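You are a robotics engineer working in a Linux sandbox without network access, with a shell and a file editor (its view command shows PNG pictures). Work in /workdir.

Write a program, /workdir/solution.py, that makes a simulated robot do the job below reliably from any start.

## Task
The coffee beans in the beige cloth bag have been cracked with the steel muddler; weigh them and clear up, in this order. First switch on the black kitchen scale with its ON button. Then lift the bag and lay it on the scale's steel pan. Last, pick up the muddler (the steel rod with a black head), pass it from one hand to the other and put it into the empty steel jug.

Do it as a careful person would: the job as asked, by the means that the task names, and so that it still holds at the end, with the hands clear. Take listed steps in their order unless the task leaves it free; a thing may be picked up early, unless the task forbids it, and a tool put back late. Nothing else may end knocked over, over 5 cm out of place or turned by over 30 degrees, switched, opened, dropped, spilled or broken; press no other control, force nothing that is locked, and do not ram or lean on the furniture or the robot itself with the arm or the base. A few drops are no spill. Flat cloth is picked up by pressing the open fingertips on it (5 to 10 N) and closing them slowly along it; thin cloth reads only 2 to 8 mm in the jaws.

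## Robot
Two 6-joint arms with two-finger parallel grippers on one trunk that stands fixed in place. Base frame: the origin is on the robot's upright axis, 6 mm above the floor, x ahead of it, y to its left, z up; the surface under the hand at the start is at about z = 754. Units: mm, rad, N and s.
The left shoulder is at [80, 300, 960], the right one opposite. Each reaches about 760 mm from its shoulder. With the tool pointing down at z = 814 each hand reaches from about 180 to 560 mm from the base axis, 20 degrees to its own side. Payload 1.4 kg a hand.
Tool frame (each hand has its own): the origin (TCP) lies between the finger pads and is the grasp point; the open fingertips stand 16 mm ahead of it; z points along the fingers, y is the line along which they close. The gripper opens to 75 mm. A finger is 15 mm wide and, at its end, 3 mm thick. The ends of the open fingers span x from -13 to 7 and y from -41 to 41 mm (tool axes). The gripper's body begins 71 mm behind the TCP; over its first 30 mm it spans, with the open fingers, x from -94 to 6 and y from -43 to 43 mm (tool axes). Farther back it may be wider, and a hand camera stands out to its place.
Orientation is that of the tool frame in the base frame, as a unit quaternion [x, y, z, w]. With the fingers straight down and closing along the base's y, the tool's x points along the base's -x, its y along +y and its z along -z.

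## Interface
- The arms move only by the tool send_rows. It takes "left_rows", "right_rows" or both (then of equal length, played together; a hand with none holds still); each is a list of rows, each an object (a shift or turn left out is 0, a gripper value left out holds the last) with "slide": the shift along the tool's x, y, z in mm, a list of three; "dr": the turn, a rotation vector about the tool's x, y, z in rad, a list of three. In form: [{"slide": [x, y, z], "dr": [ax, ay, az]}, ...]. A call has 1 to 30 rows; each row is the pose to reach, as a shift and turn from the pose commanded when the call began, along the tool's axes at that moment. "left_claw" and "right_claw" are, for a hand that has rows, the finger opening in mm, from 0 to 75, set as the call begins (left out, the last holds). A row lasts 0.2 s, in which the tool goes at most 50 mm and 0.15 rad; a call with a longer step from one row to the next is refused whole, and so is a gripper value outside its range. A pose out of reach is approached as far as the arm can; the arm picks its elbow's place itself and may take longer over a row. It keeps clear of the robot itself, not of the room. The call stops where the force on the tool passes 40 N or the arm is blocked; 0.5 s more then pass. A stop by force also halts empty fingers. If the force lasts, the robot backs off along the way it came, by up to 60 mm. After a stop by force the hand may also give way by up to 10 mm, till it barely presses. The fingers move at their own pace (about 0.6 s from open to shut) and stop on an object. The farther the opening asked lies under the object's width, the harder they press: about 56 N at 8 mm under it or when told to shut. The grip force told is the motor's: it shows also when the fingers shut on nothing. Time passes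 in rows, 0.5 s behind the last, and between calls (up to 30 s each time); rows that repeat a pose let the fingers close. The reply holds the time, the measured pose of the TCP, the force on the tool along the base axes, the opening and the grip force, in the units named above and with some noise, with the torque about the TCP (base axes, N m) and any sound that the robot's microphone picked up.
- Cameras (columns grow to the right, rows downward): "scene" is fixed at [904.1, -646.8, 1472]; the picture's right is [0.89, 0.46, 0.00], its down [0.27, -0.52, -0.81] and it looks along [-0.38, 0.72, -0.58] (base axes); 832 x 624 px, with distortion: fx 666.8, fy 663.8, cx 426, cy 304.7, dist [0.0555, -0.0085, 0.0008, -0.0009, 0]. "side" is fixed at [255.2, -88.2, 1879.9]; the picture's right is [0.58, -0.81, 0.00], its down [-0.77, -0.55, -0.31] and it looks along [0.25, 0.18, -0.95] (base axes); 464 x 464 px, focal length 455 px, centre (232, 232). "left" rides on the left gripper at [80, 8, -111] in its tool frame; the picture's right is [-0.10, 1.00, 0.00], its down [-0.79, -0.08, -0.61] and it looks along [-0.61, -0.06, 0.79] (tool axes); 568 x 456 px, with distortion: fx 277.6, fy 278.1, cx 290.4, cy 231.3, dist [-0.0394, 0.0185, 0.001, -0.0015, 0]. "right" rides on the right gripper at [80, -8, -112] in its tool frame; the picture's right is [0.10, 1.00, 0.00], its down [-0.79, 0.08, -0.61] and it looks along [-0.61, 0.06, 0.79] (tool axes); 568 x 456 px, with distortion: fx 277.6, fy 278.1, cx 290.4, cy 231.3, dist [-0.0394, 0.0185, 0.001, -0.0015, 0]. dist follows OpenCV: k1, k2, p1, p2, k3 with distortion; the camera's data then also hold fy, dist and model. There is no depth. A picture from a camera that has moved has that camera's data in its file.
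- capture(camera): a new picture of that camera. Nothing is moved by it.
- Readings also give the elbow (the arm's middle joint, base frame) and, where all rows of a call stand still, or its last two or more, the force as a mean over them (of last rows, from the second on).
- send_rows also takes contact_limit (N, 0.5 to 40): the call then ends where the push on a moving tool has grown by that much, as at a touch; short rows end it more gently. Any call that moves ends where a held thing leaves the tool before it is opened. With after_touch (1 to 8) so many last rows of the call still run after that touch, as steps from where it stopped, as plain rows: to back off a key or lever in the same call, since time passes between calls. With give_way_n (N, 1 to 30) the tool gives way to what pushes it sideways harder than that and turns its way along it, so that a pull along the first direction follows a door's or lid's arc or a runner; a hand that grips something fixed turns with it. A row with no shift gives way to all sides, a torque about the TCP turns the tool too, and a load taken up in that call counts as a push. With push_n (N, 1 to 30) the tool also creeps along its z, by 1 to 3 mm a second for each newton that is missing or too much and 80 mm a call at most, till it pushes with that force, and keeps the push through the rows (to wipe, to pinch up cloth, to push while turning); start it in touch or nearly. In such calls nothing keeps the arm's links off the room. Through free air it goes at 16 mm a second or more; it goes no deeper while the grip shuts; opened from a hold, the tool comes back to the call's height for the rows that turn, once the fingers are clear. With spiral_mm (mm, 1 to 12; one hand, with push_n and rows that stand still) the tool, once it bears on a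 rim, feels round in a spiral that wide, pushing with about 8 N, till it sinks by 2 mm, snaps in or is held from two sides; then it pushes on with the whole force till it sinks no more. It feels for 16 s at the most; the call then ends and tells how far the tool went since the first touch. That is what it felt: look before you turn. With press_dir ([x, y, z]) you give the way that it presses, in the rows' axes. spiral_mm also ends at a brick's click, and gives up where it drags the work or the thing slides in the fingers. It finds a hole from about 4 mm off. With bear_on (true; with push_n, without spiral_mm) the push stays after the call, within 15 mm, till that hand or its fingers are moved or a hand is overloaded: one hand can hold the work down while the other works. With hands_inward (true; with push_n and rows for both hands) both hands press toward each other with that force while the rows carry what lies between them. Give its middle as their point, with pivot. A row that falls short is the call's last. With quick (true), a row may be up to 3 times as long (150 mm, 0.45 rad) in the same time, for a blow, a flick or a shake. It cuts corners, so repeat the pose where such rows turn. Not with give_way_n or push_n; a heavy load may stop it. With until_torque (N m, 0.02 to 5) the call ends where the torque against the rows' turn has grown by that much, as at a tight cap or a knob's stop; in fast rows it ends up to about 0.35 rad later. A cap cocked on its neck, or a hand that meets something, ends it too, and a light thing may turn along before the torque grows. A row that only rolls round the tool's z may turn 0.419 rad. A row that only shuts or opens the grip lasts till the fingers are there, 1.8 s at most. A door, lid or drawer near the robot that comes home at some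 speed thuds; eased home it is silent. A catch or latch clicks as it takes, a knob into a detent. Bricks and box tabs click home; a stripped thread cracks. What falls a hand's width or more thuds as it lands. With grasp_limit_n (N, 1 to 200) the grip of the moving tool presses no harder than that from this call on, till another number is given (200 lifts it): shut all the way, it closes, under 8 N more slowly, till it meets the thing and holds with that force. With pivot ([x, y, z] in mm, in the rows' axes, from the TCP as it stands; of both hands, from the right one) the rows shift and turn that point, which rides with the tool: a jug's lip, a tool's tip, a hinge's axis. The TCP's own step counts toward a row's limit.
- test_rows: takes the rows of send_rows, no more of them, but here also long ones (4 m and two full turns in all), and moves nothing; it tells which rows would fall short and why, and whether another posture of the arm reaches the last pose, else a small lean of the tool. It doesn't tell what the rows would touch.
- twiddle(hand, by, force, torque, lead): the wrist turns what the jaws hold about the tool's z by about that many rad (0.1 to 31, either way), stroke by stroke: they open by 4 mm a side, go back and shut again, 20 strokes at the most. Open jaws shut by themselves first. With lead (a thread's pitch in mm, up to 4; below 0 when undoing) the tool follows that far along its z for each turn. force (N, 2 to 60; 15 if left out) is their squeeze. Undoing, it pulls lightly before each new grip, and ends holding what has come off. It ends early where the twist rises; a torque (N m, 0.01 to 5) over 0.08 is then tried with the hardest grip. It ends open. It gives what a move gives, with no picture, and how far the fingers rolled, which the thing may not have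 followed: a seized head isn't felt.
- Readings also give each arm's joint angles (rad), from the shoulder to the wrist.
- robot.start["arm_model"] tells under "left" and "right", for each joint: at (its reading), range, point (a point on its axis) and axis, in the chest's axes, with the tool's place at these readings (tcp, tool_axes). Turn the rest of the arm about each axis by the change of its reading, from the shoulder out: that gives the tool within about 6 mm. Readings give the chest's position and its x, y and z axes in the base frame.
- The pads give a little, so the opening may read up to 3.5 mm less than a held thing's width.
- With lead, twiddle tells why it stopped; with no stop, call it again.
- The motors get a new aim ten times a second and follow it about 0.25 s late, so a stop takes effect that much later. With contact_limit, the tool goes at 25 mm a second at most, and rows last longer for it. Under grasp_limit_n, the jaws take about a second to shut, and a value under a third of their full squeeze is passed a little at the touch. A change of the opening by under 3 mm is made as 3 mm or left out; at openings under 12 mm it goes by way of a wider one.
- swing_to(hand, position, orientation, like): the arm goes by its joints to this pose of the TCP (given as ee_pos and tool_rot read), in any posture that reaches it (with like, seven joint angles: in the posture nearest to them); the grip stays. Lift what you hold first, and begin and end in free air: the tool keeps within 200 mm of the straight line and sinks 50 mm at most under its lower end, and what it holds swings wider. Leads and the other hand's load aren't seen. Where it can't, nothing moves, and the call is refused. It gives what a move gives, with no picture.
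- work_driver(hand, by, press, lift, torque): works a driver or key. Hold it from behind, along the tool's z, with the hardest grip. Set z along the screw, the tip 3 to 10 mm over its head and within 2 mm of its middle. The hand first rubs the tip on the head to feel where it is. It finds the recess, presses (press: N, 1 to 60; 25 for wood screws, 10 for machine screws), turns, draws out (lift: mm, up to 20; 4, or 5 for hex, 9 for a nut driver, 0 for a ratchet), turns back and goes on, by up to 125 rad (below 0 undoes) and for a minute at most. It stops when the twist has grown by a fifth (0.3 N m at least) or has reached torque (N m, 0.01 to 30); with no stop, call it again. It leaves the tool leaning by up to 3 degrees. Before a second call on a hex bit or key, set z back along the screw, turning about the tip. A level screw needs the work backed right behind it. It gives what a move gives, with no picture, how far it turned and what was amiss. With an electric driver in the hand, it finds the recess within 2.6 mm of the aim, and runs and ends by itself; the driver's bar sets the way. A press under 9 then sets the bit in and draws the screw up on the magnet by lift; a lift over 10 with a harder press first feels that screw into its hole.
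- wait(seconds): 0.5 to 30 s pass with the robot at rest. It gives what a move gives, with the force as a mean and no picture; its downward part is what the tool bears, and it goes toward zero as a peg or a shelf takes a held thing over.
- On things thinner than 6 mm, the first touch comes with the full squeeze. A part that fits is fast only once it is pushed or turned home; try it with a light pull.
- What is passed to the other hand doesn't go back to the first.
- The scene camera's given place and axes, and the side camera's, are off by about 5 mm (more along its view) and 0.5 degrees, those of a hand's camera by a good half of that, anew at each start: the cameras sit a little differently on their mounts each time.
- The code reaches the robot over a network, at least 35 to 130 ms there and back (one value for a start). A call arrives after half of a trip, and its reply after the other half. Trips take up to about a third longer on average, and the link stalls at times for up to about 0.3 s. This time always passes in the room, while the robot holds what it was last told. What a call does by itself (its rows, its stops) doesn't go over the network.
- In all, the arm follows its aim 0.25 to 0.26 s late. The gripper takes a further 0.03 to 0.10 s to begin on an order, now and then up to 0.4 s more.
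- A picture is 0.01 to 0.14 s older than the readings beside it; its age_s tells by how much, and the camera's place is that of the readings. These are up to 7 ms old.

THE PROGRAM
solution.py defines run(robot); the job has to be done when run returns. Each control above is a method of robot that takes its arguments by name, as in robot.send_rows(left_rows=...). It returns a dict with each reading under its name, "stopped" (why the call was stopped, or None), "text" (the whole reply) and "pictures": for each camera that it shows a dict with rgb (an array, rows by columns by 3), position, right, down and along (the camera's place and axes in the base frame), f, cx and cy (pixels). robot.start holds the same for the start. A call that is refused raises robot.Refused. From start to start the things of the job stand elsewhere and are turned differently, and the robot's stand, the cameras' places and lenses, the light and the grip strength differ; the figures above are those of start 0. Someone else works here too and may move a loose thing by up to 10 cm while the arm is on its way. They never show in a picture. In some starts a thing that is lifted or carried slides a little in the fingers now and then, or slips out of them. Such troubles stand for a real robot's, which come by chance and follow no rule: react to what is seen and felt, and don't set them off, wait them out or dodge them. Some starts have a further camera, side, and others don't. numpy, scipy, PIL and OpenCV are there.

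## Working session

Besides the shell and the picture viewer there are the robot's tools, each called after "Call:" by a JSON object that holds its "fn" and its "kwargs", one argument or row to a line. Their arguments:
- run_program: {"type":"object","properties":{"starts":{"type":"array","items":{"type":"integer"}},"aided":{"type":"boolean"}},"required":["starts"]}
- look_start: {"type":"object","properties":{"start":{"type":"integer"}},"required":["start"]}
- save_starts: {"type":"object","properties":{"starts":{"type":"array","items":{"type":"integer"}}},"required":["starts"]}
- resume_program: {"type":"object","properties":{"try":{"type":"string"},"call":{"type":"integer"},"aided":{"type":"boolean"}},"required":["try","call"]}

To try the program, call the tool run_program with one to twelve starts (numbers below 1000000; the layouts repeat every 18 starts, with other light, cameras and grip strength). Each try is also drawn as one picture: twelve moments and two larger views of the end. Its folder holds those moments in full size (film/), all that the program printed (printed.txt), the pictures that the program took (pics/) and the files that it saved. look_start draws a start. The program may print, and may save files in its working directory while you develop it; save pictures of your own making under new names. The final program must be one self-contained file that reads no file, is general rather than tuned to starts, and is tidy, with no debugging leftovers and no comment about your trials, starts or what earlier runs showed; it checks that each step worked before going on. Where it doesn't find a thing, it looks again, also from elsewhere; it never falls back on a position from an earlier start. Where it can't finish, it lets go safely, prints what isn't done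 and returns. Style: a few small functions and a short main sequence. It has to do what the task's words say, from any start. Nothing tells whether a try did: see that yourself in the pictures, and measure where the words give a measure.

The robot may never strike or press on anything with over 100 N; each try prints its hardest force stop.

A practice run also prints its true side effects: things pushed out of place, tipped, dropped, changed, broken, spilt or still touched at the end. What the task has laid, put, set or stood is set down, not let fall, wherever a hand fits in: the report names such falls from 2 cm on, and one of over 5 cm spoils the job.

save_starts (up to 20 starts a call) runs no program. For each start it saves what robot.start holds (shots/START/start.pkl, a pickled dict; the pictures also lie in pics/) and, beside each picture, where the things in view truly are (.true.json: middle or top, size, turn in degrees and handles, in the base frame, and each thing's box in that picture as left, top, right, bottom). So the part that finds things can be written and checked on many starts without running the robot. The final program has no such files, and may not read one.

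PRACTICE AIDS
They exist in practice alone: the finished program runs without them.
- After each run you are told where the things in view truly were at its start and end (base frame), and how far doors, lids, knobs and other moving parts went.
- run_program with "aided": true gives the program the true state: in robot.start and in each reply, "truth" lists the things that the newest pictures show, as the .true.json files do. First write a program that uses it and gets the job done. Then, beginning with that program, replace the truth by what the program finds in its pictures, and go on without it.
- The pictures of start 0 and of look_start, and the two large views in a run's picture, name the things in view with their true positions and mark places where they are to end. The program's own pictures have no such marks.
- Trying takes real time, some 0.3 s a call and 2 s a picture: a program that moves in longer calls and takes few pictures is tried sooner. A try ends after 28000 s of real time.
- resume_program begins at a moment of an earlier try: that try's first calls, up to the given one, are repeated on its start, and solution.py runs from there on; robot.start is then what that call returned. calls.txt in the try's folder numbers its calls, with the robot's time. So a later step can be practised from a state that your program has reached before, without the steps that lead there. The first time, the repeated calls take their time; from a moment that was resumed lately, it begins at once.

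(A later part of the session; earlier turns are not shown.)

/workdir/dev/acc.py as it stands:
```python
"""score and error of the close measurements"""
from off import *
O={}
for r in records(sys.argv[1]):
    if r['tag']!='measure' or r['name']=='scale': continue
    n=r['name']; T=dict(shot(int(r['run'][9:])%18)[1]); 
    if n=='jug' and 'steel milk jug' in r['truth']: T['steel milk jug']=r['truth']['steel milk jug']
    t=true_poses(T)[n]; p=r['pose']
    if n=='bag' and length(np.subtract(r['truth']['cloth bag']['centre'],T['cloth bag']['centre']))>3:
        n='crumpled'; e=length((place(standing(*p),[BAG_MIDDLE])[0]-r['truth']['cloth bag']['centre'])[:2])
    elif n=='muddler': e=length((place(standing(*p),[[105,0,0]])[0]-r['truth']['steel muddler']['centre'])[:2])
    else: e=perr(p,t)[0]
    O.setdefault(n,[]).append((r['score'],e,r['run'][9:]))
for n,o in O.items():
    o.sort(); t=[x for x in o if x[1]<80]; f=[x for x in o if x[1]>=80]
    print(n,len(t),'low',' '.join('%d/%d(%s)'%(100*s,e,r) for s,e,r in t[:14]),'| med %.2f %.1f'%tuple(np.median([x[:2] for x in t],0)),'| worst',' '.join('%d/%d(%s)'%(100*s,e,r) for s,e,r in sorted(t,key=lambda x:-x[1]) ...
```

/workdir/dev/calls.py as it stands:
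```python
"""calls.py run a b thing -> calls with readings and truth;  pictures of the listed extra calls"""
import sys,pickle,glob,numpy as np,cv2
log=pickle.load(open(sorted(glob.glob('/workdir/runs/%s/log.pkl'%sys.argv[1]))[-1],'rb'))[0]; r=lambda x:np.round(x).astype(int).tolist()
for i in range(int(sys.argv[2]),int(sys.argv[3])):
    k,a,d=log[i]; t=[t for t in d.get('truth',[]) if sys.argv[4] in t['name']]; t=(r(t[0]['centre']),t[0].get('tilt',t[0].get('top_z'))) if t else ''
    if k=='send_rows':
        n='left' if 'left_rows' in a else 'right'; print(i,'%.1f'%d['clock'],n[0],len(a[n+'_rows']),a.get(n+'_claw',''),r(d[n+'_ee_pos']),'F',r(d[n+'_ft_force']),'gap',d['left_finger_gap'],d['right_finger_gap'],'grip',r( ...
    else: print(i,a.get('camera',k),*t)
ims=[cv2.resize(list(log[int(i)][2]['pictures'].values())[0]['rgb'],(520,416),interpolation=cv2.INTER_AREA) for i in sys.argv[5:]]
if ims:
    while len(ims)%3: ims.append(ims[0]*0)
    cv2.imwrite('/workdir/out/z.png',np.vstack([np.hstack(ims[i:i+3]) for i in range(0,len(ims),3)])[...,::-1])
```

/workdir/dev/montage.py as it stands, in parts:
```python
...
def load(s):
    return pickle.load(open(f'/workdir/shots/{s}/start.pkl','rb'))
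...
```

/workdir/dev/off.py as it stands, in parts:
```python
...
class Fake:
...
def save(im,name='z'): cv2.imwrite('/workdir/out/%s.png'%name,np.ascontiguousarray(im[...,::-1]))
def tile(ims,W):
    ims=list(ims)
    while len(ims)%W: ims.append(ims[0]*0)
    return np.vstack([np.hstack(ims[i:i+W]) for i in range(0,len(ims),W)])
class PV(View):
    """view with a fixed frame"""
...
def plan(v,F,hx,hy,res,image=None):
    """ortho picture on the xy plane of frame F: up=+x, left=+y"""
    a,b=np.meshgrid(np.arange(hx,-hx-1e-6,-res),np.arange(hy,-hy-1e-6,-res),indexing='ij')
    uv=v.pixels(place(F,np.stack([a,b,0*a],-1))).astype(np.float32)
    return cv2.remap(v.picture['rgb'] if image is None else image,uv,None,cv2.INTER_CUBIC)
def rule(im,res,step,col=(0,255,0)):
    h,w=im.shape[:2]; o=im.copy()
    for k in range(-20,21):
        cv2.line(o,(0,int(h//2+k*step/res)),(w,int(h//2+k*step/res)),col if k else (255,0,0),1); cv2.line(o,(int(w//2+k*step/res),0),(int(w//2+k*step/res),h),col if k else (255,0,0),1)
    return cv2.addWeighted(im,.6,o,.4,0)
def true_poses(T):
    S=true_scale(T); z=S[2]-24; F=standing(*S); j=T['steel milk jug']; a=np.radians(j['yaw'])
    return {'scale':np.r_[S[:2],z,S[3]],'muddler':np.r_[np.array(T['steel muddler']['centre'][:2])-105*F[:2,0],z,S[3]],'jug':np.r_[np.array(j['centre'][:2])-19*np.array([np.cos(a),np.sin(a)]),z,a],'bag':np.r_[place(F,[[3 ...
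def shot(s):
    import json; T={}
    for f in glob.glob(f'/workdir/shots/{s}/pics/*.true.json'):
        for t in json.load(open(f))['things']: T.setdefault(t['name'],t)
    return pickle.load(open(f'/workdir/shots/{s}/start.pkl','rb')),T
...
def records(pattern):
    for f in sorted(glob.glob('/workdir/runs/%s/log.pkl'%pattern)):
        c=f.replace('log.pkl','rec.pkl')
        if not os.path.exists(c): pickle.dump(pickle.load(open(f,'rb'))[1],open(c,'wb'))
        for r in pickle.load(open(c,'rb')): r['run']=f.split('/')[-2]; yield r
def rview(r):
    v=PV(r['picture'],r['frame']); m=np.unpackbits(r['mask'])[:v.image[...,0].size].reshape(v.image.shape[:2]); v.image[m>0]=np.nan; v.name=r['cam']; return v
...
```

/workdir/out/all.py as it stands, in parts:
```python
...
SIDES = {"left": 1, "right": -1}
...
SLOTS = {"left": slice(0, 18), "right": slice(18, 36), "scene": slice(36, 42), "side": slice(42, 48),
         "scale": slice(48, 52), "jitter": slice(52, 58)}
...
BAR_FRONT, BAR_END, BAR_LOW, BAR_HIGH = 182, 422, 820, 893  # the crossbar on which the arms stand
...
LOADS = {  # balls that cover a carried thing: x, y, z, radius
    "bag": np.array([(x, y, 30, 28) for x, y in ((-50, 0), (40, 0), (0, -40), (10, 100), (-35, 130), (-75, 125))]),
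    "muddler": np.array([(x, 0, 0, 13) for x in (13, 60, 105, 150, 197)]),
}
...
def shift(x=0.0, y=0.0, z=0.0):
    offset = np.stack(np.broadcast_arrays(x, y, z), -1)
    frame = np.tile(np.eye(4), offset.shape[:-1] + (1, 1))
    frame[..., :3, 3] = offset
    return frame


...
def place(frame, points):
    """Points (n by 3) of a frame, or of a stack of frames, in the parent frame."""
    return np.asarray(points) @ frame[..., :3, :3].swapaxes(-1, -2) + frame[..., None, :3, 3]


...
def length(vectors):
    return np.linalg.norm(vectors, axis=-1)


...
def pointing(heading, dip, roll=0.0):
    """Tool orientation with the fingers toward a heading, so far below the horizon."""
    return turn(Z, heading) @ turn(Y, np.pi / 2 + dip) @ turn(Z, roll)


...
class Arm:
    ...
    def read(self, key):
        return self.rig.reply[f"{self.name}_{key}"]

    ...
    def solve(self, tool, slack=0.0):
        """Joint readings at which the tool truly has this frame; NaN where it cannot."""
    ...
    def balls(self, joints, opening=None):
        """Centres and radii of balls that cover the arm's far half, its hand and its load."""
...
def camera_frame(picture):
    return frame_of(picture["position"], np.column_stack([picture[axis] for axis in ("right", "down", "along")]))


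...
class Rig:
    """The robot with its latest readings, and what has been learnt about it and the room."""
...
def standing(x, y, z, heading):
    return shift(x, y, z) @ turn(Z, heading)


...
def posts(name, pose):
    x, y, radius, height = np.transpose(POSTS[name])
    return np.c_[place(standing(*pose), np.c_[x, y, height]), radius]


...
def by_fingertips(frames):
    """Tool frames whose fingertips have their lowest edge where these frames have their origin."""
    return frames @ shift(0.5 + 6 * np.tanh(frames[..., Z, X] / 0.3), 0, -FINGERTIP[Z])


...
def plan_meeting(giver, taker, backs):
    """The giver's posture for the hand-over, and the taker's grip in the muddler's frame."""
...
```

```bash
cd /workdir/dev && cat > h2.py <<'E'
import off
from off import *
d,T=shot(6); P=true_poses(T); rig=Rig(Fake(d)); rig.errors[SLOTS['scale']]=P['scale']+[0,0,24,0]
for n,p in P.items(): rig.found[n]=p.copy(); rig.explored=np.vstack([rig.explored,posts(n,p)])
print(P)
arm=rig.arms['right']; M=standing(*P['muddler']); rig.found.pop('muddler')
N=[]
off.note=lambda *a:N.append(a)
for along in (70,80,90,100,110,120):
  for dip in (95,100,105,110,115):
    g=by_fingertips(shift(along,0,1)@pointing(0,np.radians(dip)))
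    st=M@shift(z=np.arange(0,130,10))@g; j=arm.solve(st)
    c,r=arm.balls(j,55); x,y,z=np.moveaxis(c,-1,0); dd=np.array([x-BAR_FRONT,z-BAR_HIGH,BAR_LOW-z,abs(y)-BAR_END]); e=length(np.moveaxis(dd.clip(0),0,-1))-r
    arm.held=np.linalg.inv(g)@shift(z=12.5); arm.load=np.c_[place(arm.held,LOADS['muddler'][:,:3]),LOADS['muddler'][:,3]]
    plan_meeting(arm,rig.arms['left'],shift(z=[-90,-45,0])); arm.load=np.zeros((0,4))
    print(along,dip,'fing %d cam %d'%(e[:,:8].min(),e[:,14:16].min()),'slant %.2f spin %.2f cost %.1f apart %.1f'%N[-1][1:5])
E
OMP_NUM_THREADS=1 python3 h2.py; grep -h "pick\|meet\|take" ../runs/022_start60/notes.txt ../runs/019_start24/notes.txt; cp ../shots/6/pics/000_scene.png ../out/z.png; ls ../shots/6/pics ../shots/24/pics
```

```text
{'scale': array([ 308. , -263. ,  765. ,   -0.9]), 'muddler': array([ 114.63, -404.83,  765.  ,   -0.9 ]), 'jug': array([ 428.64, -107.82,  765.  ,    1.71]), 'bag': array([ 708.34, -409.66,  796.  ,   -0.9 ])}
70 95 fing 11 cam -11 slant 0.52 spin -1.57 cost 1.9 apart 28.0
70 100 fing 11 cam -5 slant 0.52 spin -1.57 cost 1.9 apart 20.1
70 105 fing 11 cam 0 slant 0.52 spin -1.57 cost 2.4 apart 12.3
70 110 fing 11 cam 5 slant 0.52 spin -1.57 cost 4.1 apart 4.9
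70 115 fing 11 cam 12 slant 0.52 spin -1.57 cost 6.6 apart -1.8
80 95 fing 20 cam -11 slant 0.52 spin -1.57 cost 2.0 apart 24.8
80 100 fing 19 cam -5 slant 0.52 spin -1.57 cost 2.0 apart 17.7
80 105 fing 19 cam 0 slant 0.52 spin -1.57 cost 2.9 apart 10.2
80 110 fing 19 cam 9 slant 0.52 spin -1.57 cost 5.2 apart 2.0
80 115 fing 19 cam 18 slant 0.52 spin -1.57 cost 8.5 apart -5.5
90 95 fing 29 cam -11 slant 0.52 spin -1.57 cost 2.2 apart 22.1
90 100 fing 28 cam -4 slant 0.52 spin -1.57 cost 2.5 apart 14.2
90 105 fing 28 cam 5 slant 0.52 spin -1.57 cost 4.0 apart 6.4
90 110 fing 28 cam 14 slant 0.52 spin -1.57 cost 6.5 apart -0.9
90 115 fing 28 cam 24 slant 0.52 spin -1.57 cost 10.2 apart -8.3
100 95 fing 38 cam -9 slant 0.52 spin -1.57 cost 2.3 apart 18.5
100 100 fing 38 cam 0 slant 0.52 spin -1.57 cost 3.0 apart 11.3
100 105 fing 37 cam 10 slant 0.52 spin -1.57 cost 5.3 apart 2.2
100 110 fing 37 cam 20 slant 0.52 spin -2.27 cost 8.0 apart -1.8
100 115 fing 38 cam 30 slant 0.52 spin -2.27 cost 11.5 apart -8.8
110 95 fing 48 cam -2 slant 0.52 spin -1.57 cost 2.6 apart 13.9
110 100 fing 47 cam 7 slant 0.52 spin -1.92 cost 4.1 apart 7.4
110 105 fing 47 cam 17 slant 0.52 spin -2.27 cost 7.3 apart 0.2
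110 110 fing 47 cam 27 slant 0.52 spin -2.27 cost 9.2 apart -4.3
110 115 fing 47 cam 37 slant 0.52 spin -2.27 cost 13.5 apart -12.1
120 95 fing 58 cam 4 slant 0.52 spin -1.57 cost 3.6 apart 8.6
120 100 fing 57 cam 14 slant 0.52 spin -1.92 cost 5.5 apart 2.7
120 105 fing 57 cam 24 slant 0.52 spin -1.92 cost 9.3 apart -6.1
120 110 fing 57 cam 34 slant 0.52 spin -2.27 cost 12.2 apart -9.8
120 115 fing 57 cam 44 slant 0.52 spin -2.27 cost 15.1 apart -14.5
156 pick True [[-0.94, -0.0, 0.35, 73.95], [-0.0, 1.0, 0.0, -0.11], [-0.35, 0.0, -0.94, 31.54]] 20.6
157 meet 0.52 -1.57 6.1 1.13 [300.0, -140.0, 945.57] 0.94
205 pick True [[-0.98, 0.0, -0.18, 73.8], [0.0, 1.0, 0.0, -1.08], [0.18, -0.0, -0.98, -9.9]] 21.2
206 meet 0.52 -1.57 2.84 46.16 [300.0, -140.0, 895.57] 0.84
223 take [[-0.5, 0.87, 0.01, 85.3], [0.01, 0.01, -1.0, -3.59], [-0.87, -0.5, -0.01, 151.65]] 23.2
154 pick [[-0.94, -0.01, 0.34, 87.19], [-0.01, 1.0, 0.0, 1.5], [-0.34, -0.0, -0.94, 37.32]] 20.5
../shots/24/pics:
000_left.json
000_left.png
000_left.true.json
000_right.json
000_right.png
000_right.true.json
000_scene.json
000_scene.png
000_scene.true.json
000_side.json
000_side.png
000_side.true.json

../shots/6/pics:
000_left.json
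000_left.png
000_left.true.json
000_right.json
000_right.png
000_right.true.json
000_scene.json
000_scene.png
000_scene.true.json
000_side.json
000_side.png
000_side.true.json
```

View /workdir/out/z.png

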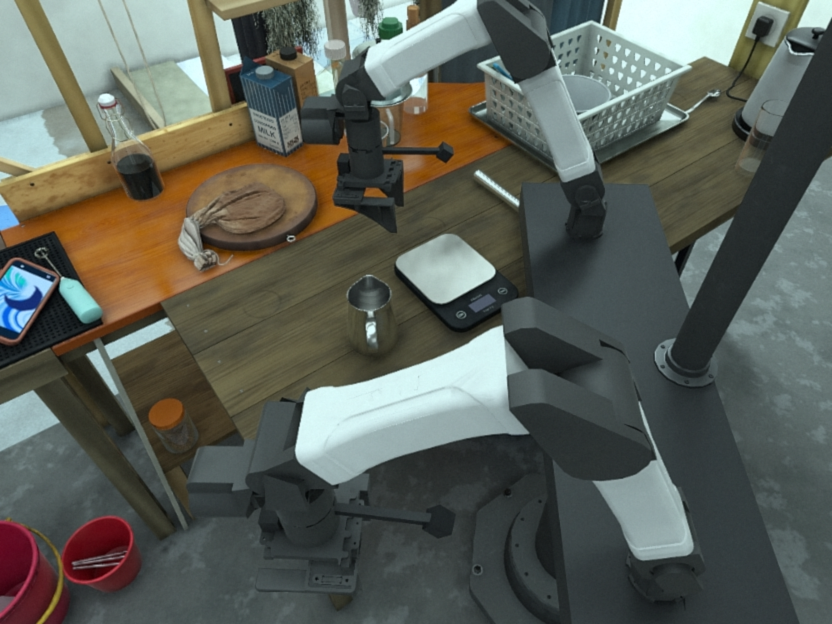

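```bash
cd /workdir/dev && cat > h3.py <<'E'
from off import *
seen={}
for s in (6,24,0,1,2):
    d,T=shot(s); P=true_poses(T); M=np.linalg.inv(standing(*P['muddler']))
    for n,t in T.items():
        if n in seen: continue
        seen[n]=1; p=t.get('centre',t.get('top')); print(n,place(M,[p])[0].round(),t.get('size'))
R=[r for r in records('022_start5[2-9]') if r['tag']=='measure' and r['name']=='muddler' and r['score']>.8]
ims=[]
for r in R[::7][:2]:
    ims.append(rule(plan(rview(r),standing(*r['pose'])@shift(200,0,0),300,250,1),1,50))
d,T=shot(24); P=true_poses(T); pic=d['pictures']['side']
ims.append(rule(plan(PV(pic,camera_frame(pic)),standing(*P['muddler'])@shift(200,0,0),300,250,1),1,50))
save(tile(ims,3))
for s in range(18):
    d,T=shot(s); P=true_poses(T); print(s,P['muddler'].round(1),end='; ')
E
OMP_NUM_THREADS=1 python3 h3.py
```

```text
power button [-98. 288.  17.] None
cloth bag [374. 494.  31.] None
scale pan [  9. 240.  24.] [130.0, 130.0]
steel muddler [105.   0.  13.] [26.0, 25.0, 210.0]
steel milk jug [-53. 440.  55.] [125.0, 86.0, 110.0]
kitchen scale [-21. 240.  12.] [155.0, 212.0, 24.0]
tare button [-98. 192.  17.] None
clear plastic cup [381. 169.  50.] [90.0, 88.0, 98.0]
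round wooden board [393. 442.  13.] [264.0, 284.0, 25.0]
drawstring [301. 562.   8.] None
filter plate [459.  75. 122.] [136.0, 133.0, 9.0]
measuring jug [440.  82.  59.] [139.0, 98.0, 117.0]
coffee drip filter [459.  75. 166.] [111.0, 111.0, 88.0]
filter lid [459.  75. 222.] [118.0, 118.0, 37.0]
grey plastic tub [ 209. -273.   61.] [156.0, 152.0, 106.0]
dish rack [ 250. -337.   73.] [374.0, 309.0, 137.0]
long steel spoon [ 315. -259.   68.] [190.0, 23.0, 7.0]
steel drain tray [ 252. -351.    8.] [410.0, 352.0, 16.0]
milk frother [336. 806.  22.] [28.0, 36.0, 125.0]
frother button [351. 808.  35.] None
phone [370. 890.  37.] [162.0, 81.0, 10.0]
brown pot lid [ 345. 1038.   66.] [99.0, 88.0, 8.0]
small brown pot [ 349. 1048.   39.] [110.0, 80.0, 52.0]
sealed cup sleeve [423. 953. 182.] [94.0, 94.0, 346.0]
steel saucer [ 348. 1034.   13.] [108.0, 105.0, 9.0]
0 [ 458.1 -233.4  754.     0. ]; 1 [ 379.  -456.8  751.     0. ]; 2 [  77.3 -442.5  753.    -0.8]; 3 [ 394.2 -250.8  761.     0.1]; 4 [ 386.6 -273.7  762.    -0.1]; 5 [ 377.4 -282.5  756.    -0.1]; 6 [ 114.6 -404.8  765.    -0.9]; 7 [ 413.2 -265.   754.    -0.1]; 8 [450.9 181.  765.    0.7]; 9 [ 123.7 -439.   757.    -0.8]; 10 [ 389.1 -177.4  760.    -0. ]; 11 [ 167.5 -432.8  754.    -0.7]; 12 [ 405.  -170.8  750.    -0. ]; 13 [ 471.6 -164.4  770.     0.1]; 14 [ 468.7 -167.3  760.     0.1]; 15 [ 219.2 -400.5  758.    -0.7]; 16 [ 134.2 -469.4  766.    -0.8]; 17 [ 503.8 -196.8  767.     0.1]; 
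```

View /workdir/out/z.png

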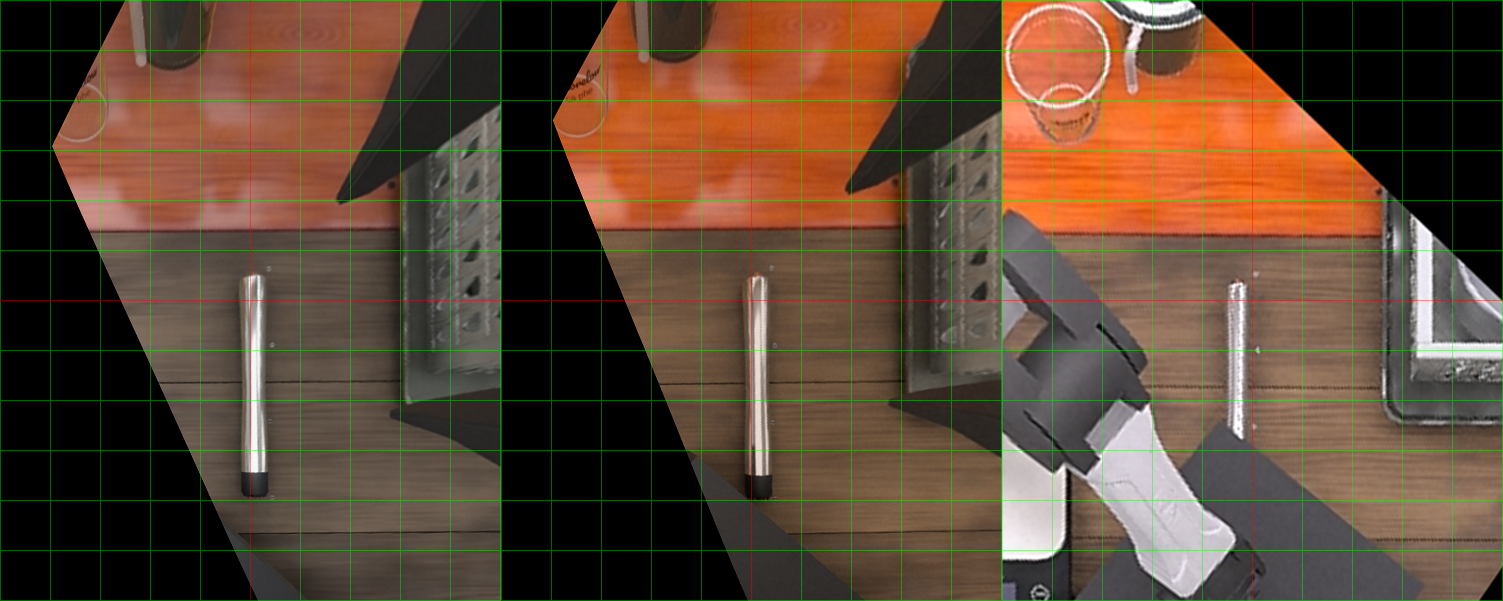

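```bash
cd /workdir && grep -n "measure muddler\|TROUBLE\|pick" runs/023_start78/notes.txt | awk '$2=="TROUBLE" || $2=="pick" || $5>0.6' | cut -c1-150 | tail -22; cd dev; OMP_NUM_THREADS=1 python3 acc.py '023_start*' | cut -c1-700; grep -h "pivot\|stands\|TROUBLE" ../runs/023_start{54,56,61,68,69,70,71,72,73,80}/notes.txt | tr '\n' ';'
```

```text
77:134 measure muddler right 0.79 [107.62, -408.54, 764.85, 5.43]
79:137 measure muddler right 0.77 [116.44, -409.51, 764.85, 5.38]
85:145 measure muddler right 0.8 [107.12, -408.4, 764.85, 5.43]
87:148 measure muddler right 0.77 [115.75, -408.2, 764.85, 5.38]
95:179 TROUBLE the muddler is not between the fingers
97:181 measure muddler right 0.76 [113.6, -411.17, 764.85, 5.41]
101:187 measure muddler right 0.62 [142.07, -433.39, 764.85, 5.34]
104:194 measure muddler right 0.62 [107.76, -412.58, 764.85, 5.46]
106:196 measure muddler right 0.62 [108.04, -412.86, 764.85, 5.47]
142:245 TROUBLE the muddler is not to be seen
184:304 TROUBLE the muddler is not to be seen
221:362 TROUBLE the muddler is not to be seen
264:423 TROUBLE the muddler is not to be seen
291:459 TROUBLE stopped in row 16 (right hand): the force on the tool passed its limit at 42 N (the readings are from after the stop); the commanded p
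293:461 measure muddler right 0.81 [109.79, -408.98, 764.85, 5.43]
295:463 measure muddler right 0.7 [110.84, -408.09, 764.85, 5.4]
297:465 measure muddler right 0.76 [109.77, -406.93, 764.85, 5.41]
299:467 measure muddler right 0.79 [109.71, -408.11, 764.85, 5.42]
305:476 measure muddler right 0.8 [109.11, -408.55, 764.85, 5.42]
307:479 measure muddler right 0.76 [114.1, -409.97, 764.85, 5.39]
315:505 pick True [[-0.95, 0.01, 0.31, 69.5], [0.01, 1.0, -0.0, 1.72], [-0.31, 0.0, -0.95, 27.35]] 20.8
319:509 TROUBLE stopped in row 8 (right hand): the force on the tool passed its limit at 43 N (the readings are from after the stop); the commanded po
jug 34 low 63/0(68) 65/2(78) 65/0(68) 65/3(70) 66/1(80) 67/3(80) 68/1(80) 68/1(78) 69/3(80) 69/0(60) 69/1(78) 71/2(78) 73/1(78) 73/0(56) | med 0.77 1.8 | worst 67/3(80) 65/3(70) 79/3(70) 69/3(80) 76/2(71) 74/2(71) | false 0 
muddler 57 low 5/77(60) 40/48(60) 42/53(60) 44/36(60) 61/2(78) 61/39(78) 62/2(78) 70/3(78) 74/3(60) 74/4(60) 75/4(78) 75/4(78) 75/3(78) 76/5(60) | med 0.94 4.2 | worst 5/77(60) 42/53(60) 40/48(60) 61/39(78) 44/36(60) 97/6(61) | false 85 60 58 58 55 55 55 51 50
bag 24 low 73/3(80) 74/4(69) 74/7(69) 77/5(70) 77/6(61) 79/2(78) 79/2(56) 80/4(80) 80/2(70) 81/3(60) 81/6(61) 82/2(60) 82/2(68) 83/1(71) | med 0.82 3.6 | worst 74/7(69) 81/6(61) 77/6(61) 86/6(72) 88/5(54) 77/5(70) | false 0 
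crumpled 13 low 84/17(70) 89/4(78) 89/1(60) 91/9(72) 92/2(69) 96/11(56) 98/13(80) 100/7(68) 100/10(54) 100/12(61) 100/12(72) 100/14(71) 100/19(73) | med 0.98 12.0 | worst 100/19(73) 84/17(70) 100/14(71) 98/13(80) 100/12(72) 100/12(61) | false 0 
160 pivot left 0.0 0.83 0.44;175 pivot right 3.5 0.51 0.26;207 stands 1.0;153 pivot left 1.0 0.59 0.27;165 pivot right -1.0 0.46 0.18;201 stands 1.0;144 pivot left 0.5 0.79 0.48;159 pivot right 0.0 0.49 0.27;185 stands 1.0;168 pivot left 2.5 0.72 0.33;185 pivot right 0.0 0.63 0.35;209 stands 1.0;160 pivot left -1.5 0.63 0.39;178 pivot right 0.0 0.47 0.21;217 stands 1.0;161 pivot left -0.5 0.62 0.23;172 pivot right 0.5 0.42 0.21;210 stands 1.0;158 pivot left 0.0 0.81 0.28;169 pivot right 0.0 0.46 0.21;198 stands 1.0;97 TROUBLE the bag did not come up;185 pivot left 2.0 0.86 0.45;201 pivot right 1.0 0.5 0.16;231 stands 0.84;179 pivot left 0.0 0.92 0.46;190 pivot right 0.5 0.59 0.33;217 stands 0.94;149 pivot left 0.0 0.56 0.29;162 pivot right -3.5 0.7 0.59;189 stands 1.0;
```

```bash
cd /workdir/dev && grep -n "pinch\|beyond\|off pan\|measure bag" ../runs/023_start72/notes.txt; python3 calls.py 023_start72 86 100 "cloth bag" 89 94 99; cat ed.py
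```

```text
31:48 measure bag left 0.86 [817.95, 233.83, 784.21, 0.05]
50:73 measure bag left 0.84 [817.63, 236.56, 784.24, 0.05]
51:73 off pan [-368.06, -238.13, -29.0]
61:91 pinch [[-18.74, 14.56, 8.58]] 8.8
62:94 beyond [4.38, 3.89, 3.27]
65:99 measure bag left 1.0 [824.4, 233.92, 784.24, 0.18]
66:99 off pan [-398.09, -185.89, -29.0]
76:128 pinch [[-25.64, 17.62, 14.35]] 6.8
77:131 beyond [4.43, 4.02, 3.5]
80:133 beyond [4.26, 3.95, 3.51]
89:151 beyond [5.15, 4.91, 4.64]
91:154 measure bag left 0.91 [456.25, -29.33, 784.24, 0.0]
92:154 off pan [4.63, 9.27, -29.0]
86 scene [816, 273, 785] 805.0
87 side [816, 273, 785] 805.0
88 left [816, 273, 785] 805.0
89 right [816, 273, 785] 805.0
90 154.2 l 21  [785, 252, 805] F [6, -1, 8] gap 74.2 75.0 grip 0 [816, 273, 785] 805.0
91 156.9 l 1 0 [787, 251, 807] F [-8, 0, 11] gap 8.8 75.0 grip 45 [807, 265, 800] 835.0
92 163.5 l 30  [750, 255, 934] F [2, -2, -2] gap 8.6 75.0 grip 44 [766, 268, 915] 950.0
93 164.2 l 1  [747, 256, 944] F [16, -1, 0] gap 8.6 75.0 grip 44 [763, 269, 925] 960.0
94 left [763, 269, 925] 959.0
95 168.6 l 19  [787, 253, 818] F [-11, 0, 3] gap 8.6 75.0 grip 44 [803, 266, 801] 836.0
96 170.6 l 1 75 [786, 252, 818] F [-2, 0, 1] gap 75.0 75.0 grip 0 [808, 267, 794] 824.0
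97 174.9 l 19  [752, 256, 958] F [10, -1, 0] gap 75.0 75.0 grip 0 [808, 267, 794] 824.0
98 179.1 l 16  [558, 241, 1035] F [6, -1, 2] gap 75.0 75.0 grip 0 [808, 267, 794] 824.0
99 left [808, 267, 794] 824.0
def sub(f,*pairs):
    s=open(f).read()
    for a,b in zip(pairs[::2],pairs[1::2]):
        assert a in s,(f,a[:60]); s=s.replace(a,b)
    open(f,'w').write(s)
def fun(f,name,text):
    """replace a top-level function"""
    import re
    s=open(f).read(); m=re.search(r'^def %s\(.*?(?=\n\n\n|\n?\Z)'%name,s,re.S|re.M); assert m,name
    open(f,'w').write(s[:m.start()]+text.strip('\n')+s[m.end():] if text else s[:m.start()]+s[m.end()+3:])
```

```bash
cd /workdir/dev && grep -h -A1 " pinch" ../runs/02[1-3]_start*/notes.txt | grep -v '^--' | python3 -c "
import sys,re
L=sys.stdin.read().split('\n')
o=[]
for a,b in zip(L[::2],L[1::2]):
    if 'beyond' not in b: print(a,b); continue
    v=eval(b.split('beyond')[1]); o.append((float(a.split()[-1]),round(v[0]-v[1],2),round(v[1]-v[2],2)))
print(sorted(o))"; cat > h4.py <<'E'
from off import *
g=[]
for f in sorted(glob.glob('/workdir/runs/023_start7[0-3]/log.pkl')):
    log,rec=pickle.load(open(f,'rb'))
    g=[d[n+'_finger_gap'] for k,a,d in log[45:75] if k=='send_rows' for n in SIDES if d[n+'_finger_gap']<5]
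    print(np.round(np.percentile(g,[0,50,100]),1))
E
python3 h4.py
```

```text
[(0.7, 0.32, 0.36), (1.2, 0.26, 0.28), (1.2, 0.28, 0.29), (1.4, 0.42, 0.42), (2.5, 0.37, 0.28), (5.0, 0.36, 0.28), (5.2, 0.25, 0.36), (5.6, 0.36, 0.31), (5.9, 0.29, 0.26), (5.9, 0.32, 0.25), (5.9, 0.39, 0.29), (6.1, 0.26, 0.31), (6.1, 0.33, 0.28), (6.2, 0.24, 0.21), (6.4, 0.3, 0.22), (6.4, 0.46, 0.45), (6.5, 0.24, 0.34), (6.5, 0.26, 0.19), (6.5, 0.32, 0.33), (6.7, 0.28, 0.34), (6.7, 0.44, 0.51), (6.8, 0.32, 0.32), (6.8, 0.41, 0.52), (7.0, 0.21, 0.23), (7.0, 0.22, 0.2), (7.1, 0.31, 0.26), (7.2, 0.34, 0.27), (7.2, 0.4, 0.31), (7.2, 0.44, 0.51), (7.6, 0.34, 0.26), (7.6, 0.35, 0.37), (7.6, 0.44, 0.5), (7.8, 0.35, 0.28), (8.8, 0.49, 0.62)]
[0. 0. 0.]
[0. 0. 0.]
[0. 0. 0.]
[0. 0. 0.]
```

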